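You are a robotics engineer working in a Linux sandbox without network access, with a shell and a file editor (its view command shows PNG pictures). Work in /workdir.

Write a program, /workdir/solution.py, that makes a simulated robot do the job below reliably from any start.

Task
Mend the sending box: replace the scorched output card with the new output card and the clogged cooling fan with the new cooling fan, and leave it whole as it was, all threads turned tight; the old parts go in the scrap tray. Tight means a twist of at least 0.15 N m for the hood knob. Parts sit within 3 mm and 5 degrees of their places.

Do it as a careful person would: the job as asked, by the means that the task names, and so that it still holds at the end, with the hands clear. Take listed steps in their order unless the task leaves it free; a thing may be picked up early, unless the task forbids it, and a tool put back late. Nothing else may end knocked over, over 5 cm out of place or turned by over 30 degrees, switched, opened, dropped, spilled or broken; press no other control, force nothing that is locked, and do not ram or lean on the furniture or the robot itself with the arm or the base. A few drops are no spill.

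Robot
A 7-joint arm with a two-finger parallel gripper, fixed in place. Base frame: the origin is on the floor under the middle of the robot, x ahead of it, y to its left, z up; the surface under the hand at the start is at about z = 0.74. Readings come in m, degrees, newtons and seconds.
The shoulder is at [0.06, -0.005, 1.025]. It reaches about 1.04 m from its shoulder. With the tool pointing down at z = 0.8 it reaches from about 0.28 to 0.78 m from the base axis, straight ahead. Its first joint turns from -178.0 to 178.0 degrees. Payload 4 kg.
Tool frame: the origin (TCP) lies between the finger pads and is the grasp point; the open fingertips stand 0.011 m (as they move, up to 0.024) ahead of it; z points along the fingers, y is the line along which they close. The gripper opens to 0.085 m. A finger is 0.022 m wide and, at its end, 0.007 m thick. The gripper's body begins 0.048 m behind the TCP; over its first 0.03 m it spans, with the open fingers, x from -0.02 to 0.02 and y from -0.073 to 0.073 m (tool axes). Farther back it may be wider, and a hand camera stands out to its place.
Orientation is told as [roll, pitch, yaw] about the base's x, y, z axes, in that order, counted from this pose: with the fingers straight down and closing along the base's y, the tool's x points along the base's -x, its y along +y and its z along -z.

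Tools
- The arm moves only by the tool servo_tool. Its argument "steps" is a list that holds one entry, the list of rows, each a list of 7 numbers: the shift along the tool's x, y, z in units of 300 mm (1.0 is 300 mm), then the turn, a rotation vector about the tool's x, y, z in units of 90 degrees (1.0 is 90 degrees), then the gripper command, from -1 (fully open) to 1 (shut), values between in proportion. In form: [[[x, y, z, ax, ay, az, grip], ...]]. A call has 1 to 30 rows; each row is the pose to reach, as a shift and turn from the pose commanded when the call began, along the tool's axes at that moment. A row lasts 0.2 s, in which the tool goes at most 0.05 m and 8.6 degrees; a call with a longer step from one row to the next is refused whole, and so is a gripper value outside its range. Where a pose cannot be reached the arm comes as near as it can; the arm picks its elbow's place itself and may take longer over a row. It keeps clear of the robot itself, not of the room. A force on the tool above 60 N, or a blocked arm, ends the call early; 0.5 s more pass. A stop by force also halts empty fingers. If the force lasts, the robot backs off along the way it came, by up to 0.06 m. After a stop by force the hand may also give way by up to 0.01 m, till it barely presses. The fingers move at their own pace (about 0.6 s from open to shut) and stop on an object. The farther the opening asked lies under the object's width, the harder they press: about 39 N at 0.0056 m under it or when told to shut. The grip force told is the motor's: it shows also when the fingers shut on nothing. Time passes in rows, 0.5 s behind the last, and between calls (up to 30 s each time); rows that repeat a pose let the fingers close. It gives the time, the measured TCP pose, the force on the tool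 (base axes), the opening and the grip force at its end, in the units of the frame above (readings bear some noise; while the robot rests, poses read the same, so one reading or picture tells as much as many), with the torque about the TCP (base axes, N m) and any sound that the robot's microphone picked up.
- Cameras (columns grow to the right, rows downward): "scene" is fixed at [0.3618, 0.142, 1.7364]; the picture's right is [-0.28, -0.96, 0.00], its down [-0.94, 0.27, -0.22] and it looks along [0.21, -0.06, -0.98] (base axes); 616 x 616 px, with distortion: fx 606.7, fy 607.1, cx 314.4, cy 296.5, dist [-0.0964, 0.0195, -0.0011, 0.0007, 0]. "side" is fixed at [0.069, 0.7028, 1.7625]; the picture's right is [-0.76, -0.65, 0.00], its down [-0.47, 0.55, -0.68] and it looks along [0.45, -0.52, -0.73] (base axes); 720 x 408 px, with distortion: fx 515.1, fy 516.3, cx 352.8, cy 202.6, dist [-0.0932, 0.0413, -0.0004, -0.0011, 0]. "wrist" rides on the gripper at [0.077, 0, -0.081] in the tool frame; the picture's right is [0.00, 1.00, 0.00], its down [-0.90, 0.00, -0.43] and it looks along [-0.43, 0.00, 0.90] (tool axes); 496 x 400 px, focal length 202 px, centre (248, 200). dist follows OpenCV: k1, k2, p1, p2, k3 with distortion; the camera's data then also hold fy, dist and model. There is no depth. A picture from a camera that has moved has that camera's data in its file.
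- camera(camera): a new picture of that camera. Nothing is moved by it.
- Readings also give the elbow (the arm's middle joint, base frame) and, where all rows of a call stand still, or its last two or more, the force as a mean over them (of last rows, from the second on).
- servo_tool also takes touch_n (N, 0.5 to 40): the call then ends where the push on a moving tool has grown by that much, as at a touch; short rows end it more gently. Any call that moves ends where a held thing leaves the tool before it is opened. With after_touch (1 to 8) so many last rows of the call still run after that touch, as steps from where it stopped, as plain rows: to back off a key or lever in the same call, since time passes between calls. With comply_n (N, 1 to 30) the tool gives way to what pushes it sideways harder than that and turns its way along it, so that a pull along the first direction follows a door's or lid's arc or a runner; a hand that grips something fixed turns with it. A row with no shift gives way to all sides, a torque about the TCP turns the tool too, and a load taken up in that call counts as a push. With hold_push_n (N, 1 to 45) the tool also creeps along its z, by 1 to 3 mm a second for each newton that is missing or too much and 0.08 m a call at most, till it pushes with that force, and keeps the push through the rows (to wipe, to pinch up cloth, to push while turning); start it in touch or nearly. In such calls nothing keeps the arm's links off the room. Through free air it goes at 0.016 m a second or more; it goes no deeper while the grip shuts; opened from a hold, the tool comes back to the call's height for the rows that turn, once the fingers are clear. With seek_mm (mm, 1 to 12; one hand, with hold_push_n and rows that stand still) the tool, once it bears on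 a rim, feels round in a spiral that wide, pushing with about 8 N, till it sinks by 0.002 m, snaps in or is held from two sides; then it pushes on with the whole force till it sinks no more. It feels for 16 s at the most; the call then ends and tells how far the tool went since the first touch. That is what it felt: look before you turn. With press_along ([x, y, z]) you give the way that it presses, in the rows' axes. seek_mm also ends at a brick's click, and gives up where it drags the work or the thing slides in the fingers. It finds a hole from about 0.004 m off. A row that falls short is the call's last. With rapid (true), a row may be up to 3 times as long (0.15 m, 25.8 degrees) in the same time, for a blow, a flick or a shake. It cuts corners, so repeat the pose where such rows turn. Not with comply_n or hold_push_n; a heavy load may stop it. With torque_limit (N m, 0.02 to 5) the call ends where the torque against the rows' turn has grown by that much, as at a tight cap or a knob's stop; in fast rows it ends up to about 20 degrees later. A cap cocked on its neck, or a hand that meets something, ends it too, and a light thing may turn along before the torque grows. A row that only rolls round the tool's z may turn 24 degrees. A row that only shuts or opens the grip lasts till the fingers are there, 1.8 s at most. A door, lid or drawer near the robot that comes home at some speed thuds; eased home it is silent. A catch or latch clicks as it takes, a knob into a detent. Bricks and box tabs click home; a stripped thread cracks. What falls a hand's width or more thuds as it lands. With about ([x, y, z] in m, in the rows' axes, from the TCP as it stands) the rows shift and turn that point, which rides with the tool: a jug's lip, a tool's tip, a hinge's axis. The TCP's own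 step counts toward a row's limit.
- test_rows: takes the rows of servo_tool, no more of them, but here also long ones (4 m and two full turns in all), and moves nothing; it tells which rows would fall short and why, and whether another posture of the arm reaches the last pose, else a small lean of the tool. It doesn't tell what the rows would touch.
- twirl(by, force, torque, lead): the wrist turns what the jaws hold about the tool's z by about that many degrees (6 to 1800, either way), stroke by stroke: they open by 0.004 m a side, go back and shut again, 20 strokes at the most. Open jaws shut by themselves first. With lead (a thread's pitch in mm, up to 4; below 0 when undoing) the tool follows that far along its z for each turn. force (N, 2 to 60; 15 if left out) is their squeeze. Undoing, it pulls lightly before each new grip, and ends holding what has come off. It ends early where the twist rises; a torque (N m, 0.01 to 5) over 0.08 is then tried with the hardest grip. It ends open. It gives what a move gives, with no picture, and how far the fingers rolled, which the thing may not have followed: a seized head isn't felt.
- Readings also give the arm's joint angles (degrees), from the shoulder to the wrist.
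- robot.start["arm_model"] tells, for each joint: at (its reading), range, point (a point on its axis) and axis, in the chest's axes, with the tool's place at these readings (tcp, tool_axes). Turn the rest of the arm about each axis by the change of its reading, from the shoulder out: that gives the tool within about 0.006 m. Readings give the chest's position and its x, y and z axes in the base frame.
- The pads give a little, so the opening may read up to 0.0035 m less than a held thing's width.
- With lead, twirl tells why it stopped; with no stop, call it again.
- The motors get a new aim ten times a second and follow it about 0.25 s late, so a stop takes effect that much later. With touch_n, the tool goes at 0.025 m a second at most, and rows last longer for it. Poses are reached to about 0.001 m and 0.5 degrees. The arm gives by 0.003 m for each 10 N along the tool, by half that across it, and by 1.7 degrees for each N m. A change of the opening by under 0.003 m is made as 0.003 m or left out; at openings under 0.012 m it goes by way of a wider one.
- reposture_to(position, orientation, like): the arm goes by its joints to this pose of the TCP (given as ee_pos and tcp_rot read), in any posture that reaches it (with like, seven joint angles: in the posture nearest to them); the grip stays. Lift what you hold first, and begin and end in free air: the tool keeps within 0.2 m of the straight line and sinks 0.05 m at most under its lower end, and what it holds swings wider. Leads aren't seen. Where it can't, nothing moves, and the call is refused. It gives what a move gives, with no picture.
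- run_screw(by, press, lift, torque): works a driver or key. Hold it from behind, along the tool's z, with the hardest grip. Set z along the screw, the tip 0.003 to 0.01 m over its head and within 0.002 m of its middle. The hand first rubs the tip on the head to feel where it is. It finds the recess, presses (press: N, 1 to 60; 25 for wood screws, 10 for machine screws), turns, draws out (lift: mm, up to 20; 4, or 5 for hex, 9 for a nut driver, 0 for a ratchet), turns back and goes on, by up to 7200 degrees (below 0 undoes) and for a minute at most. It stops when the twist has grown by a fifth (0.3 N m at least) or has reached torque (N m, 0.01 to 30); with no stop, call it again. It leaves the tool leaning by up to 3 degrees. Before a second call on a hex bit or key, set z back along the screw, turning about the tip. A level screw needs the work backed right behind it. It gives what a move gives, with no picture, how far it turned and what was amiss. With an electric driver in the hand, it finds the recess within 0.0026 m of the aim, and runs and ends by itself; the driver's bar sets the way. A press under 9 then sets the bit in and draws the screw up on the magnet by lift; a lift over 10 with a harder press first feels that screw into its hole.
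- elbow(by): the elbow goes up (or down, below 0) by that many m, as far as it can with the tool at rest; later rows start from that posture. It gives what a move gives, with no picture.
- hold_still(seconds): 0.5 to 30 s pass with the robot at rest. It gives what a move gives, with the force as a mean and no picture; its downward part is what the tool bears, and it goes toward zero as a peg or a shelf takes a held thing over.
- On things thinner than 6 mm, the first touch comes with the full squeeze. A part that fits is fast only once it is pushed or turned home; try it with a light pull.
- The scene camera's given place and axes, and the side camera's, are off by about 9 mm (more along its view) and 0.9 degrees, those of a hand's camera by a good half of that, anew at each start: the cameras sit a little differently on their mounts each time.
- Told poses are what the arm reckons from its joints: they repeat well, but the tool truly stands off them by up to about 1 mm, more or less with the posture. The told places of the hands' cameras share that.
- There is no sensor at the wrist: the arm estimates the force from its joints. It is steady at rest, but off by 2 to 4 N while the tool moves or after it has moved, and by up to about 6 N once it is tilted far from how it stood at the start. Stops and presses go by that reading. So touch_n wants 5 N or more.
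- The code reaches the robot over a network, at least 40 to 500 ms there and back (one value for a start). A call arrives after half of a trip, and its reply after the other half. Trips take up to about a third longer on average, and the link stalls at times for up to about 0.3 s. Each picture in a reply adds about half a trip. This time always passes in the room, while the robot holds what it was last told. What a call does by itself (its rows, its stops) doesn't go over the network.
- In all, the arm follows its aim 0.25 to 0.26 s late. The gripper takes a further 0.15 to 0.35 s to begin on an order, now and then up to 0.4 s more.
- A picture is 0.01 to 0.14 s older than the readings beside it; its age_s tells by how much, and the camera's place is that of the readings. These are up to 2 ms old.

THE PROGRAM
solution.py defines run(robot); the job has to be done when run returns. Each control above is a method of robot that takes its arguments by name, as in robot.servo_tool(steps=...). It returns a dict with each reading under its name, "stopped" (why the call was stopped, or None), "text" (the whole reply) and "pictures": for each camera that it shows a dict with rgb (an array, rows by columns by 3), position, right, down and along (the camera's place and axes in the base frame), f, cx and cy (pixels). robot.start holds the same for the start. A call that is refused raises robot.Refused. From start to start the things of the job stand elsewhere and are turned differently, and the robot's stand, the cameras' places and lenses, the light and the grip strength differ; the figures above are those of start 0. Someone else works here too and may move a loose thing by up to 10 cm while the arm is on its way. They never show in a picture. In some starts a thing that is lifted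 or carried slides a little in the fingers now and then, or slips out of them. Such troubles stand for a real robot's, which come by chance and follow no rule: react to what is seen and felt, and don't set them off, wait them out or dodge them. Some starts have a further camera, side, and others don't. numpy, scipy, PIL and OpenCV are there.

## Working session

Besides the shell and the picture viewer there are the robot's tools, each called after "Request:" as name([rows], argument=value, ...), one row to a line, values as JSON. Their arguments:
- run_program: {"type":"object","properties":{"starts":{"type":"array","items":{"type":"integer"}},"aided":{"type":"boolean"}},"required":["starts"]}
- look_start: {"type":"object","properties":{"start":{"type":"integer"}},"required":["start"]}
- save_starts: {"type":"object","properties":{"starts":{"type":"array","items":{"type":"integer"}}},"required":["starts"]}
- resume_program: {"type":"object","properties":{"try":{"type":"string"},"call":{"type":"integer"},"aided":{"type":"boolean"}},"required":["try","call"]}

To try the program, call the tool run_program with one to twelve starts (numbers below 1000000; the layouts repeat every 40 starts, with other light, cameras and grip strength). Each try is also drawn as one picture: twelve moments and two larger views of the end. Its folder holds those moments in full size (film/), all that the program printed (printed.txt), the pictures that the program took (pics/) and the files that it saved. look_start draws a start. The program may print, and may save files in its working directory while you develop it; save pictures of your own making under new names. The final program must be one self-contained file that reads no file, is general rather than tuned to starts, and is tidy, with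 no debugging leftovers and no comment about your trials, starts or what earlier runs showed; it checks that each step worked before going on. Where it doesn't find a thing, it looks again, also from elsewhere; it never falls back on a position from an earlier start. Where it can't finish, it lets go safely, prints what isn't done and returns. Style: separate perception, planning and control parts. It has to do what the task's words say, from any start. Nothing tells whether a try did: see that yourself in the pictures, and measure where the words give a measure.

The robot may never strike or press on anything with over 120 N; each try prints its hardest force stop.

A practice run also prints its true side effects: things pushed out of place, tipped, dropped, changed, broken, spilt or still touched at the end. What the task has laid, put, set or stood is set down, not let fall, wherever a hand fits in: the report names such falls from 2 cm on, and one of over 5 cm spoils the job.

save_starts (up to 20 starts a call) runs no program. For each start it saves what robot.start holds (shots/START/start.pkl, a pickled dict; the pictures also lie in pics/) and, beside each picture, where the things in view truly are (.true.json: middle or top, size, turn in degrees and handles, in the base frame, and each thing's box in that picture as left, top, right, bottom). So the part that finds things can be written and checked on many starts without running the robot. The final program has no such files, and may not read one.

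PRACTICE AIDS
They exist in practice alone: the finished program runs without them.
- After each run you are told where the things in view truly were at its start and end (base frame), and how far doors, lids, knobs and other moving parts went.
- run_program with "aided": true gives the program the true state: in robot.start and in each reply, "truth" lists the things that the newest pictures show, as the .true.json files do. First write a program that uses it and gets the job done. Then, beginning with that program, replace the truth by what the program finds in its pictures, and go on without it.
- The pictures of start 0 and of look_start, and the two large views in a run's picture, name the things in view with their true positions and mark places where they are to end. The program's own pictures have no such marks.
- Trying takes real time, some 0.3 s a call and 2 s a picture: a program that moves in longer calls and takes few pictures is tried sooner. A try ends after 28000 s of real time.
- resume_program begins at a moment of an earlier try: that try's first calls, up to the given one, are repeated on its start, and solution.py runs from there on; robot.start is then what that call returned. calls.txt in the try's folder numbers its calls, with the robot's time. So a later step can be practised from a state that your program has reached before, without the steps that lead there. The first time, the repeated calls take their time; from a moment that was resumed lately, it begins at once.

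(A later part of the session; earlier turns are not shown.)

```bash
cd /workdir && grep -hv "^c[0-9]* " runs/024_start1/log.txt | grep -v PRINT | cut -c1-150 | sed 's/  */ /g' | tail -n +14; grep -h "pose_in_hand" runs/024_start5/log.txt | cut -c1-170
```

```text
 fit measure_box [624.7 31. 738.6] y-0.6 t0.2 x [ 2.73 1.35 0.19 0.08 -0.14 -0.01] supp 0.93 n 367
 height_over 7.9 off [-0.73 0.3 ]
=== done take off the hood knob c35
 fit measure_box [624.8 31.1 738.5] y-0.7 t0.2 x [ 0.01 0.03 0.11 0.08 -0.2 -0.04] supp 0.99 n 684
 plan_move hood hold 0 dislike 7 yaw -91 lean [ 0. -0.] 0.0s
 fit measure_box [624.5 31.3 738.7] y-0.7 t0.1 x [-0.21 0.21 0.34 0.11 0.03 -0. ] supp 1.00 n 304
 height_over -0.3 off [-0.17 -0.67]
=== done take off the hood c51
 search BOX [624.2 31.5 738.3] y-0.6 t0.0 score 0.66 supp 0.78 4.0s
 card_blueness 0.08 0.0s
 card_blueness 1.00 0.0s
=== done tell the scorched card from the sound one c55
 fit measure_box [624.4 31.1 738.5] y-0.6 t0.0 x [ 0.18 -0.44 0.12 0.03 -0.02 -0.02] supp 0.96 n 581
 plan_move scorched card hold 0 dislike 29 yaw -91 lean [ 0. -0.] 0.5s
 fit measure_box [623.7 30.4 738.6] y-0.7 t0.1 x [-0.71 -0.72 0.19 0.09 -0.01 -0.02] supp 1.00 n 206
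 fit <genexpr> [ 626.5 -204. 736.8] y-0.5 t0.0 x [-0.03 0.81 -0.14 0. -0.01 0.04] supp 0.85 n 115
 fit <genexpr> [ 626.6 -204.5 737.3] y-0.4 t0.1 x [ 0.05 0.32 0.34 0.05 -0.03 0.16] supp 0.90 n 579
 height_over -0.3 off [ 0.04 -0.29]
 search OLD_CARD [ 664.1 -206.8 742.6] y88.6 t84.0 score 0.87 supp 0.78 0.5s
=== done put the scorched card in the scrap tray c76
 search NEW_CARD [708.3 222.4 765.3] y161.4 t0.0 score 0.86 supp 0.98 0.7s
 plan_move new card hold 0 dislike 3 yaw -109 lean [0. 0.] 0.1s
 fit <genexpr> [708.2 221.9 765.4] y161.6 t0.0 x [-0.02 -0.5 0.11 0. -0. 0.15] supp 1.00 n 23
 fit <genexpr> [708.3 222.3 765.4] y161.5 t0.0 x [ 0.05 -0.04 0.13 0. 0. 0.1 ] supp 0.99 n 67
 fit measure_box [623.4 31.4 738.5] y-0.8 t0.1 x [-0.27 1.07 0.13 0.07 0.02 -0.14] supp 0.97 n 215
 pose_in_hand NEW_CARD [-0.4 0.1 32.2] moved [-0.46 0.11 -0.6 ] rot [0.44 0.89 0.22] supp 0.91 n 45 spread [0.32 0.37 0.41] 0.0s
 fit measure_box [623.5 30.9 738.6] y-0.7 t0.0 x [ 0.14 -0.53 0.23 0.03 -0.01 0.12] supp 1.00 n 192
 height_over 6.2 off [-0.66 -0.28]
 fit measure_box [624.2 31.8 738.6] y-0.7 t0.0 x [ 0.63 0.94 0.26 0.03 -0.02 -0.03] supp 0.96 n 578
 fit check_seated [598.3 78.1 778.5] y178.3 t1.0 x [-0.39 -0.05 1.63 -0.91 -0.45 -1.02] supp 0.73 n 86
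=== done fit the new card c106
 fit measure_box [624.4 31.9 738.5] y-0.7 t0.1 x [ 0.28 0.06 0.17 0.06 -0.02 -0.01] supp 0.96 n 580
 plan_move clogged fan hold 0 dislike 2 yaw 89 lean [ 0. -0.] 0.1s
 fit measure_box [625. 31.8 738.2] y-0.8 t0.0 x [ 0.61 -0.05 -0.19 0.02 0.01 -0.06] supp 1.00 n 225
 fit <genexpr> [ 628.5 -204.5 737.8] y-0.7 t0.1 x [ 1.89 0. 0.53 -0. -0.01 -0.31] supp 0.67 n 210
 fit <genexpr> [ 626.5 -204.4 737.5] y-0.6 t0.1 x [-0.07 0.04 0.24 -0.02 0. -0.23] supp 0.84 n 677
 height_over 1.3 off [-0.48 -0.46]
 search OLD_FAN [ 587. -203.3 763.9] y82.7 t0.0 score 0.47 supp 0.51 0.4s
 search OLD_FAN [ 587. -203.3 763.9] y82.7 t0.0 score 0.47 supp 0.51 0.4s
 search_tumbled OLD_FAN [ 588.8 -204.4 767.6] y89.2 t0.3 score 0.50 supp 0.96 1.0s
=== done put the clogged fan in the scrap tray c127
 search NEW_FAN [739.9 87.5 763.9] y72.0 t0.0 score 0.86 supp 0.99 0.5s
 plan_move new fan hold 0 dislike 2 yaw 162 lean [0.01 0.01] 0.1s
 fit <genexpr> [739.7 87.1 764.3] y-108.1 t0.0 x [-0.13 -0.47 0.38 0. -0.02 -0.04] supp 0.93 n 71
 fit <genexpr> [739.8 87.3 764.1] y-107.9 t0.0 x [-0.11 -0.26 0.14 0.01 -0.01 0.09] supp 0.96 n 185
 fit measure_box [624.9 31.9 738.2] y-0.8 t0.0 x [-0.12 0.04 -0.21 0.01 -0.01 0.01] supp 1.00 n 160
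 pose_in_hand NEW_FAN [ 0.1 0.1 23.3] moved [0.14 0.12 0.16] rot [-0.01 -0.18 -0.01] supp 0.88 n 48 spread [0.31 0.42 0.71] 0.0s
 fit measure_box [625. 32. 738.4] y-0.8 t0.0 x [ 0.07 0.12 0.02 -0.01 0. -0.06] supp 1.00 n 175
 height_over 0.3 off [-0.23 0.62]
 fit measure_box [624.3 31.7 738.7] y-0.7 t0.0 x [-0.71 -0.28 0.29 0.03 -0.02 0.1 ] supp 0.95 n 585
 fit check_seated [623.3 -30.3 778.4] y179.3 t1.3 x [-0.17 -0.08 0.03 1.26 0.11 0.05] supp 0.97 n 36
=== done fit the new fan c151
 fit measure_box [624.4 31.8 738.6] y-0.7 t0.0 x [ 0.08 0.06 0.22 0.04 -0.02 0.01] supp 0.95 n 577
 search HOOD [ 454.2 -202.9 738.5] y-1.0 t0.0 score 1.00 supp 0.98 0.4s
 plan_move hood hold 0 dislike 3 yaw 89 lean [-0. -0.03] 0.0s
 fit <genexpr> [ 454. -202.9 738.3] y179.0 t0.1 x [-0.21 -0.01 -0.25 -0.04 -0.02 -0.06] supp 1.00 n 304
 fit <genexpr> [ 454.1 -202.9 738.4] y179.0 t0.1 x [-0.07 -0.04 -0.11 -0.05 -0.02 -0.04] supp 0.98 n 949
 pose_in_hand HOOD [-0.7 0.5 92.3] moved [-0.87 0.5 0. ] rot [-0.21 -0.34 0.43] supp 0.99 n 323 spread [0.04 0.04 0.04] 0.4s
 height_over 0.4 off [ 0.73 -0.36]
 fit measure_box [624.7 31.7 738.6] y-1.0 t0.2 x [ 0.32 -0.07 0.17 0.08 -0.21 -0.27] supp 0.99 n 686
 fit check_seated [624.6 31.7 745.5] y-1.0 t0.1 x [-0.07 -0. 0.12 0.02 -0.14 -0.02] supp 1.00 n 435
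=== done put the hood back c177
 search KNOB [494.2 13.1 746.3] y-1.5 t0.0 score 0.99 supp 0.91 0.3s
 plan_move hood knob hold 0 dislike 0 yaw 179 lean [0. 0.] 0.1s
 fit <genexpr> [493.7 13. 745.9] y-91.5 t0.0 x [-0.5 -0.13 -0.36 0. 0. -0. ] supp 1.00 n 30
 fit <genexpr> [494. 13. 746.2] y-91.5 t0.0 x [-0.17 -0.1 -0.06 0. 0. -0.02] supp 0.94 n 86
 fit measure_box [624.3 31.6 738.4] y-0.9 t0.1 x [-0.34 -0.13 0.06 0.08 -0.05 0.06] supp 0.95 n 332
 pose_in_hand KNOB [ 3.8 0. 15.4] moved [ 3.71 0. -3.67] rot [ 0. -26.87 -0. ] supp 1.00 n 32 spread [0.56 0.63 1.46] 0.2s
    pose_in_hand NEW_CARD [-2.4 -0.2 24.1] moved [-0.89 -0.23 -0.26] rot [ 0.05 -1.78  0.06] supp 0.90 n 70 spread [0.32 0.42 0.22] 0.0s
    pose_in_hand NEW_FAN [ 0.2 -0.2 23.2] moved [-0.37 -0.23 -0.28] rot [-0.02  0.34  0.09] supp 0.67 n 43 spread [0.33 0.52 0.97] 0.0s
    pose_in_hand NEW_FAN [ 0.1 -0.2 23.2] moved [-0.4  -0.22 -0.34] rot [-0.06 -0.1   0.2 ] supp 1.00 n 64 spread [0.27 0.34 0.33] 0.2s
    pose_in_hand HOOD [ 0.4 -0.4 92.9] moved [ 0.03 -0.37  0.15] rot [ 0.05  0.05 -0.05] supp 1.00 n 296 spread [0.05 0.04 0.04] 0.4s
    pose_in_hand KNOB [ 5. -0. 14.] moved [ 4.51 -0.03 -4.96] rot [ -0.02 -28.72  -0.01] supp 1.00 n 25 spread [0.41 0.52 1.03] 0.2s
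```

```bash
cd /workdir && wc -l src/*.py && cat src/00_head.py src/10_geometry.py src/20_things.py
```

```text
   27 src/00_head.py
  203 src/10_geometry.py
  151 src/20_things.py
  367 src/30_vision.py
   98 src/35_scene.py
  274 src/40_planning.py
  127 src/50_control.py
  298 src/55_hand.py
  325 src/60_job.py
 1870 total
"""Mend the sending box: swap the scorched output card and the clogged cooling fan.

The parts of this file: geometry, the things of the job, perception, planning, control, and the
job itself, which strings them together and checks each step. Lengths are in m, angles in degrees.
"""
import functools
import itertools
from collections import namedtuple

import cv2
import numpy as np
from scipy import ndimage
from scipy.spatial.transform import Rotation


class Trouble(Exception):
    """A step did not work; it may be tried again."""


class Dropped(Trouble):
    """The held thing has left the hand."""


class GiveUp(Exception):
    """The job cannot be taken further."""


# ======================================================================
# Geometry
# ======================================================================

UP = np.array([0.0, 0.0, 1.0])
FINGERS_DOWN = np.diag([-1.0, 1.0, -1.0])


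def vec(*values):
    return np.array(values, dtype=float)


def unit(v):
    return v / max(np.linalg.norm(v), 1e-12)


def wrap(angle, period=360.0):
    return (angle + period / 2) % period - period / 2


def turn(rotvec):
    """Rotation matrix of a rotation vector in degrees."""
    return Rotation.from_rotvec(rotvec, degrees=True).as_matrix()


def rotvec(matrix):
    return Rotation.from_matrix(matrix).as_rotvec(degrees=True)


def about_z(angle):
    return turn([0.0, 0.0, angle])


def toward(direction):
    return vec(np.cos(np.radians(direction)), np.sin(np.radians(direction)), 0.0)


def heading(v):
    return float(np.degrees(np.arctan2(v[1], v[0])))


def angle_between(a, b):
    return float(np.degrees(np.arccos(np.clip(unit(a) @ unit(b), -1.0, 1.0))))


def ramp(value, zero, one):
    return np.clip((value - zero) / (one - zero), 0.0, 1.0)


def disc(centre, radius, step):
    """Level grid of points round a centre."""
    line = np.arange(-round(radius / step), round(radius / step) + 1) * step
    offsets = np.stack(np.meshgrid(line, line, [0.0]), axis=-1).reshape(-1, 3)
    return centre + offsets[np.linalg.norm(offsets, axis=1) <= radius + 1e-9]


class Pose:
    """A rigid placement: origin p and axes R (as columns)."""

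    def __init__(self, p=(0.0, 0.0, 0.0), R=None):
        self.p = np.array(p, dtype=float)
        self.R = np.eye(3) if R is None else np.array(R, dtype=float)

    def __matmul__(self, other):
        return Pose(self.p + self.R @ other.p, self.R @ other.R)

    def inverse(self):
        return Pose(-self.R.T @ self.p, self.R.T)

    def to_world(self, points):
        return np.asarray(points, dtype=float) @ self.R.T + self.p

    def to_local(self, points):
        return (np.asarray(points, dtype=float) - self.p) @ self.R

    def shifted(self, by):
        return Pose(self.p + by, self.R)

    def raised(self, by):
        return self.shifted(UP * by)

    def at_height(self, z):
        return self.raised(z - self.p[2])

    def nudged(self, step):
        """The pose after a step: a shift in mm, then a turn about its own origin."""
        return Pose(self.p + np.asarray(step[:3]) / 1000, turn(step[3:]) @ self.R)

    def ahead(self, by):
        return self.shifted(self.R[:, 2] * by)

    def gap(self, other):
        """Distance (m) and angle (degrees) to another pose."""
        return (float(np.linalg.norm(other.p - self.p)),
                float(np.linalg.norm(rotvec(self.R.T @ other.R))))

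    @property
    def yaw(self):
        return heading(self.R[:, 0])

    @property
    def tilt(self):
        return angle_between(self.R[:, 2], UP)


def standing(p, yaw=0.0):
    return Pose(p, about_z(yaw))


def hand_pose(p, yaw, lean=(0.0, 0.0)):
    """Tool pose with the fingers down, turned by yaw and then tipped by a level rotation vector."""
    return Pose(p, turn([lean[0], lean[1], 0.0]) @ about_z(yaw) @ FINGERS_DOWN)


def lean_toward(direction, angle):
    """Level rotation vector that swings the fingertips toward a compass direction (degrees)."""
    return angle * vec(np.sin(np.radians(direction)), -np.cos(np.radians(direction)))


def yaw_and_lean(pose):
    fingers = pose.R[:, 2]
    lean = lean_toward(heading(fingers), angle_between(fingers, -UP))
    upright = turn([-lean[0], -lean[1], 0.0]) @ pose.R @ FINGERS_DOWN
    return heading(upright[:, 0]), lean


class Prism:
    """An upright convex prism; colour names what tells it from its surroundings in a picture."""

    def __init__(self, corners, low, high, colour=None):
        corners = np.asarray(corners, dtype=float)
        count = len(corners)
        sides = np.roll(corners, -1, axis=0) - corners
        outward = np.c_[sides[:, 1], -sides[:, 0], np.zeros(count)]
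        outward /= np.linalg.norm(outward, axis=1, keepdims=True)
        self.colour = colour
        self.points = np.r_[np.c_[corners, np.full(count, low)], np.c_[corners, np.full(count, high)]]
        self.centre = self.points.mean(axis=0)
        self.half = np.ptp(self.points, axis=0) / 2
        self.normals = np.r_[outward, [-UP, UP]]
        self.offsets = np.r_[np.sum(outward[:, :2] * corners, axis=1), -low, high]
        edges = []
        for i in range(count):
            j = (i + 1) % count
            edges += [(i, j, i, count), (count + i, count + j, i, count + 1), (j, count + j, i, j)]
        self.ends, self.faces = np.hsplit(np.array(edges), 2)

    def rim(self, eyes):
        """Which edges bound the prism as seen from an eye, or from each of several."""
        facing = eyes @ self.normals.T > self.offsets
        return facing[..., self.faces[:, 0]] != facing[..., self.faces[:, 1]]

    def along_edges(self, counts):
        """So many evenly spread points on each edge, and the edge that each lies on."""
        edge = np.repeat(np.arange(len(counts)), counts)
        share = (np.arange(len(edge)) - (np.cumsum(counts) - counts)[edge] + 0.5) / counts[edge]
        start, end = self.points[self.ends[edge, 0]], self.points[self.ends[edge, 1]]
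        return start + (end - start) * share[:, None], edge

    def grown(self, points, by):
        """Where points of the prism would lie if it were larger on all sides."""
        return self.centre + (points - self.centre) * np.maximum(self.half + by, 0.0) / self.half

    def skin(self, spacing):
        """Points all over the faces of the prism's bounding block."""
        lines = [np.linspace(-1, 1, int(2 * half / spacing) + 2) for half in self.half]
        grid = np.stack(np.meshgrid(*lines), axis=-1).reshape(-1, 3)
        return self.centre + grid[np.abs(grid).max(axis=1) == 1] * self.half

    def hides(self, eye, points, margin=0.0):
        """Which of the points lie in or behind the prism as seen from eye."""
        room = self.offsets + margin - self.normals @ eye
        rate = (points - eye) @ self.normals.T
        crossing = room / np.where(np.abs(rate) < 1e-12, 1e-12, rate)
        enter = np.where(rate <= -1e-12, crossing, 0.0).max(axis=1)
        leave = np.where(rate > -1e-12, crossing, 1.0).min(axis=1)
        return np.maximum(enter, 0.0) < np.minimum(leave, 1.0)

    def distance(self, points):
        """A lower bound of each point's distance to the prism, negative inside."""
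        return (points @ self.normals.T - self.offsets).max(axis=1)


def block(width, length, low, high, colour=None, at=(0.0, 0.0)):
    corners = vec((-1, -1), (1, -1), (1, 1), (-1, 1)) * (width / 2, length / 2) + at
    return Prism(corners, low, high, colour)


def rounded_block(width, length, low, high, radius, colour):
    x, y = width / 2, length / 2
    half = vec((radius - x, -y), (x - radius, -y), (x, radius - y), (x, y - radius))
    return Prism(np.r_[half, -half], low, high, colour)


def cylinder(radius, low, high, colour=None, sides=24):
    angles = np.arange(sides) * 2 * np.pi / sides
    return Prism(radius * np.c_[np.cos(angles), np.sin(angles)], low, high, colour)


def corners_of(shape, pose):
    return pose.to_world(np.vstack([part.points for part in shape]))


# ======================================================================
# The things of the job and the hand: shapes, ways to rest, ways to be held
# ======================================================================

BENCH_LEVEL = 0.74

# How a thing can rest: its axes, its origin's height over the support, the yaw after which it
# looks the same, and the shape that shows of it.
Rest = namedtuple("Rest", "axes height period shape")

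# How a thing can be held: the direction of closing in its frame, its width there, the room that
# the open jaws leave, the height of the point that the pads centre on, how far the fingertips may
# reach past that point (mm, the best first), the leans about the closing line, its dislike, and
# whether it will do for fitting the thing.
Hold = namedtuple("Hold", "across width room pivot depths leans cost firm", defaults=(True,))


class Kind:
    """A kind of thing.

    grain is the step in which it is sought, turns leave it as it was, and lays are the attitudes
    in which it may be set down, each with its dislike.
    """

    def __init__(self, shape, rests, grain, holds=(), turns=(np.eye(3),), lays=((0, np.eye(3)),)):
        self.shape, self.rests, self.grain = shape, rests, grain
        self.holds, self.turns, self.lays = holds, turns, lays


class Thing:
    """One thing, where it is believed to be, and where it last was if it is lost."""

    def __init__(self, name, kind):
        self.name, self.kind, self.pose, self.last = name, kind, None, None


def leans_up_to(limit):
    return tuple(range(-limit, limit + 1, 10))


def either_way(*leans):
    return (*leans, *(-lean for lean in leans))


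UPRIGHT = np.eye(3)
HALF_TURNS = (UPRIGHT, about_z(180))

# The box's frame: the origin is under the post, y points to the end with the cards.
CARD_SLOTS = [Pose((x, 0.046, 0.0385)) for x in (-0.026, 0.026)]
FAN_SOCKET = Pose((0.0, -0.062, 0.040))
HOOD_SEAT = Pose((0.0, 0.0, 0.007))
KNOB_SEAT = Pose((0.0, 0.0, 0.0955))
BOX_SHAPE = [block(0.1277, 0.1877, 0.0, 0.0065, "dark"),
             block(0.0994, 0.0996, 0.0148, 0.015, "green", (0.0, 0.032)),
             block(0.0577, 0.0219, 0.015, 0.0286, "black", FAN_SOCKET.p[:2]),
             block(0.112, 0.172, 0.0065, 0.0148),
             cylinder(0.004, 0.015, 0.096, sides=8),
             *[block(0.0092, 0.0545, 0.015, 0.023, at=slot.p[:2]) for slot in CARD_SLOTS],
             *[block(0.024, 0.011, 0.015, 0.029, at=(x, -0.026)) for x in (-0.033, 0.033)]]
BOX = Kind(BOX_SHAPE, [Rest(UPRIGHT, 0.0, 360, BOX_SHAPE)], 0.005)

CLOSED_SHAPE = [block(0.120, 0.180, 0.007, 0.073, "blue"), block(0.030, 0.100, 0.073, 0.087, "unblue"),
                cylinder(0.0138, 0.087, 0.103, "yellow"), BOX_SHAPE[0]]
CLOSED_BOX = Kind(CLOSED_SHAPE, [Rest(UPRIGHT, 0.0, 180, CLOSED_SHAPE[:3])], 0.008)

HOOD_SHAPE = [block(0.120, 0.180, 0.0, 0.066, "blue"), block(0.030, 0.100, 0.066, 0.080, "unblue")]
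HOOD = Kind(HOOD_SHAPE, [Rest(UPRIGHT, 0.0, 180, HOOD_SHAPE)], 0.008,
            [Hold(0, 0.030, 0.011, 0.073, (4,), (0,), 0)])

KNOB_SHAPE = [cylinder(0.0138, -0.0085, 0.0075, "yellow")]
KNOB_HOLDS = [Hold(0, 0.028, 0.011, 0.0, (5,), (0,), 0),
              Hold(0, 0.028, 0.008, 0.0, (5, 2, 0, -2), either_way(15, 30, 45, 60), 20, False)]
ON_EDGE = turn([90, 0, 0])
KNOB = Kind(KNOB_SHAPE, [Rest(UPRIGHT, 0.0085, 1, KNOB_SHAPE), Rest(ON_EDGE, 0.014, 180, KNOB_SHAPE)], 0.003,
            KNOB_HOLDS, [about_z(angle) for angle in range(0, 360, 15)], [(0, UPRIGHT), (150, ON_EDGE)])

CARD_TAB = block(0.008, 0.022, 0.0065, 0.0235)
CARD_TONGUE = block(0.002, 0.044, -0.0225, -0.0155, "yellow")
CARD_SHAPE = [block(0.0022, 0.0555, -0.0155, 0.022, "inky"), CARD_TAB, CARD_TONGUE]
CARD_OVER_HOLDER = [block(0.0022, 0.0555, -0.005, 0.022, "inky"), CARD_TAB]
CARD_END_ON = [block(0.0022, 0.0168, -0.0155, 0.022, "inky", (0.0, 0.0194)),
               block(0.0022, 0.0168, 0.0218, 0.022, "inky", (0.0, -0.0194))]
CARD_FLAT = turn([0, 84, 0])
CARD_LAYS = [(0, CARD_FLAT), (10, turn([0, 50, 0])), (15, turn([0, 25, 0]))]
CARD_HOLDS = [Hold(0, 0.008, 0.009, 0.0145, (6,), leans_up_to(20), 0),
              Hold(0, 0.008, 0.007, 0.0145, (6,), either_way(30, 45, 60, 75, 90, 110), 30),
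              Hold(90, 0.056, 0.006, 0.010, (6, 3), leans_up_to(50), 25),
              Hold(90, 0.056, 0.006, 0.001, (0, -2, -3, -4, -5, -6), either_way(40, 50, 60), 40),
              Hold(90, 0.056, 0.006, 0.008, (6, 3, 2.5, 2), either_way(75, 85, 95, 115), 30, False)]
NEW_CARD = Kind(CARD_SHAPE, [Rest(UPRIGHT, 0.0262, 180, CARD_OVER_HOLDER), Rest(CARD_FLAT, 0.0035, 360, CARD_SHAPE)],
                0.003, CARD_HOLDS, HALF_TURNS, CARD_LAYS)
OLD_CARD_SHAPE = [block(0.0022, 0.0555, -0.0155, 0.022, "sooty"), CARD_TAB, CARD_TONGUE]
OLD_CARD = Kind(OLD_CARD_SHAPE, [Rest(CARD_FLAT, 0.0035, 360, OLD_CARD_SHAPE)], 0.003, CARD_HOLDS, HALF_TURNS, CARD_LAYS)


def fan_kind(colour):
    shape = [block(0.0494, 0.014, -0.025, 0.0247, colour)]
    holds = [Hold(0, 0.050, 0.008, 0.012, (10,), leans_up_to(50), 0),
             Hold(90, 0.015, 0.009, 0.012, (10,), leans_up_to(40), 25),
             Hold(0, 0.050, 0.006, 0.004, (3, 0, -1, -2), either_way(40, 50, 60), 20, False),
             Hold(0, 0.050, 0.006, 0.0, (5, 2), either_way(75, 90), 10, False)]
    turns = [turn([0, angle, 0]) @ flip for angle in (0, 90, 180, 270) for flip in HALF_TURNS]
    return Kind(shape, [Rest(UPRIGHT, 0.025, 180, shape), Rest(ON_EDGE, 0.0075, 90, shape)],
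                0.003, holds, turns, [(0, UPRIGHT), (10, ON_EDGE)])


NEW_FAN, OLD_FAN = fan_kind("black"), fan_kind("dusty")

HOLDER = Kind([block(0.044, 0.084, 0.0, 0.022)], [], 0.0)
PULLER = Kind([block(0.022, 0.061, 0.046, 0.065), block(0.018, 0.018, 0.014, 0.046), block(0.034, 0.056, 0.0, 0.014)],
              [Rest(UPRIGHT, 0.0, 180, [rounded_block(0.018, 0.059, 0.049, 0.062, 0.003, "red")])], 0.004)
TRAY_FLOOR = 0.004
TRAY = Kind([block(0.170, 0.130, 0.0, TRAY_FLOOR),
             *[block(0.008, 0.130, 0.0, 0.030, at=(x, 0.0)) for x in (-0.081, 0.081)],
             *[block(0.170, 0.008, 0.0, 0.030, at=(0.0, y)) for y in (-0.061, 0.061)]],
            [Rest(UPRIGHT, 0.0, 180, [rounded_block(0.169, 0.130, 0.004, 0.030, 0.007, "red")])], 0.007)

FULL_OPENING = 0.085
CAMERA_MOUNT = Pose((0.0768, 0.0, -0.0808), turn([0, -25.53, 0]) @ about_z(90))


def fingertip_lead(opening):
    """How far the fingertips stand ahead of the grasp point; they swing forward as they close."""
    return float(np.sqrt(0.05715 ** 2 - (opening / 2 - 0.0053) ** 2)) - 0.0327


def hand_shape(opening):
    """Blocks in the tool frame that enclose the fingers and the gripper's body."""
    tip, half = fingertip_lead(opening), opening / 2
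    span = 0.124 + 0.26 * opening
    parts = [block(0.076, span, -0.140, -0.078), block(0.040, span, -0.078, -0.048)]
    for side in (-1, 1):
        for width, thickness, low, high in ((0.022, 0.008, tip - 0.038, tip),
                                            (0.016, 0.018, tip - 0.038, tip - 0.010),
                                            (0.040, 0.032, -0.048, tip - 0.036),
                                            (0.036, 0.052, -0.048, tip - 0.046)):
            outer = min(half + thickness, span / 2)
            if high > low:
                parts.append(block(width, outer - half, low, high, at=(0.0, side * (half + outer) / 2)))
    return parts


@functools.lru_cache(maxsize=None)
def hand_points(opening_mm):
    """Points in the tool frame all over the hand, its camera and the wrist behind them."""
    body, knuckles, *fingers = hand_shape(opening_mm / 1000)
    camera, wrist = block(0.070, 0.070, -0.125, -0.068, at=(0.068, 0.0)), block(0.09, 0.09, -0.31, -0.14)
    return np.vstack([part.skin(0.005) for part in fingers] + [knuckles.skin(0.008)]
                     + [part.skin(0.014) for part in (body, camera, wrist)])
```

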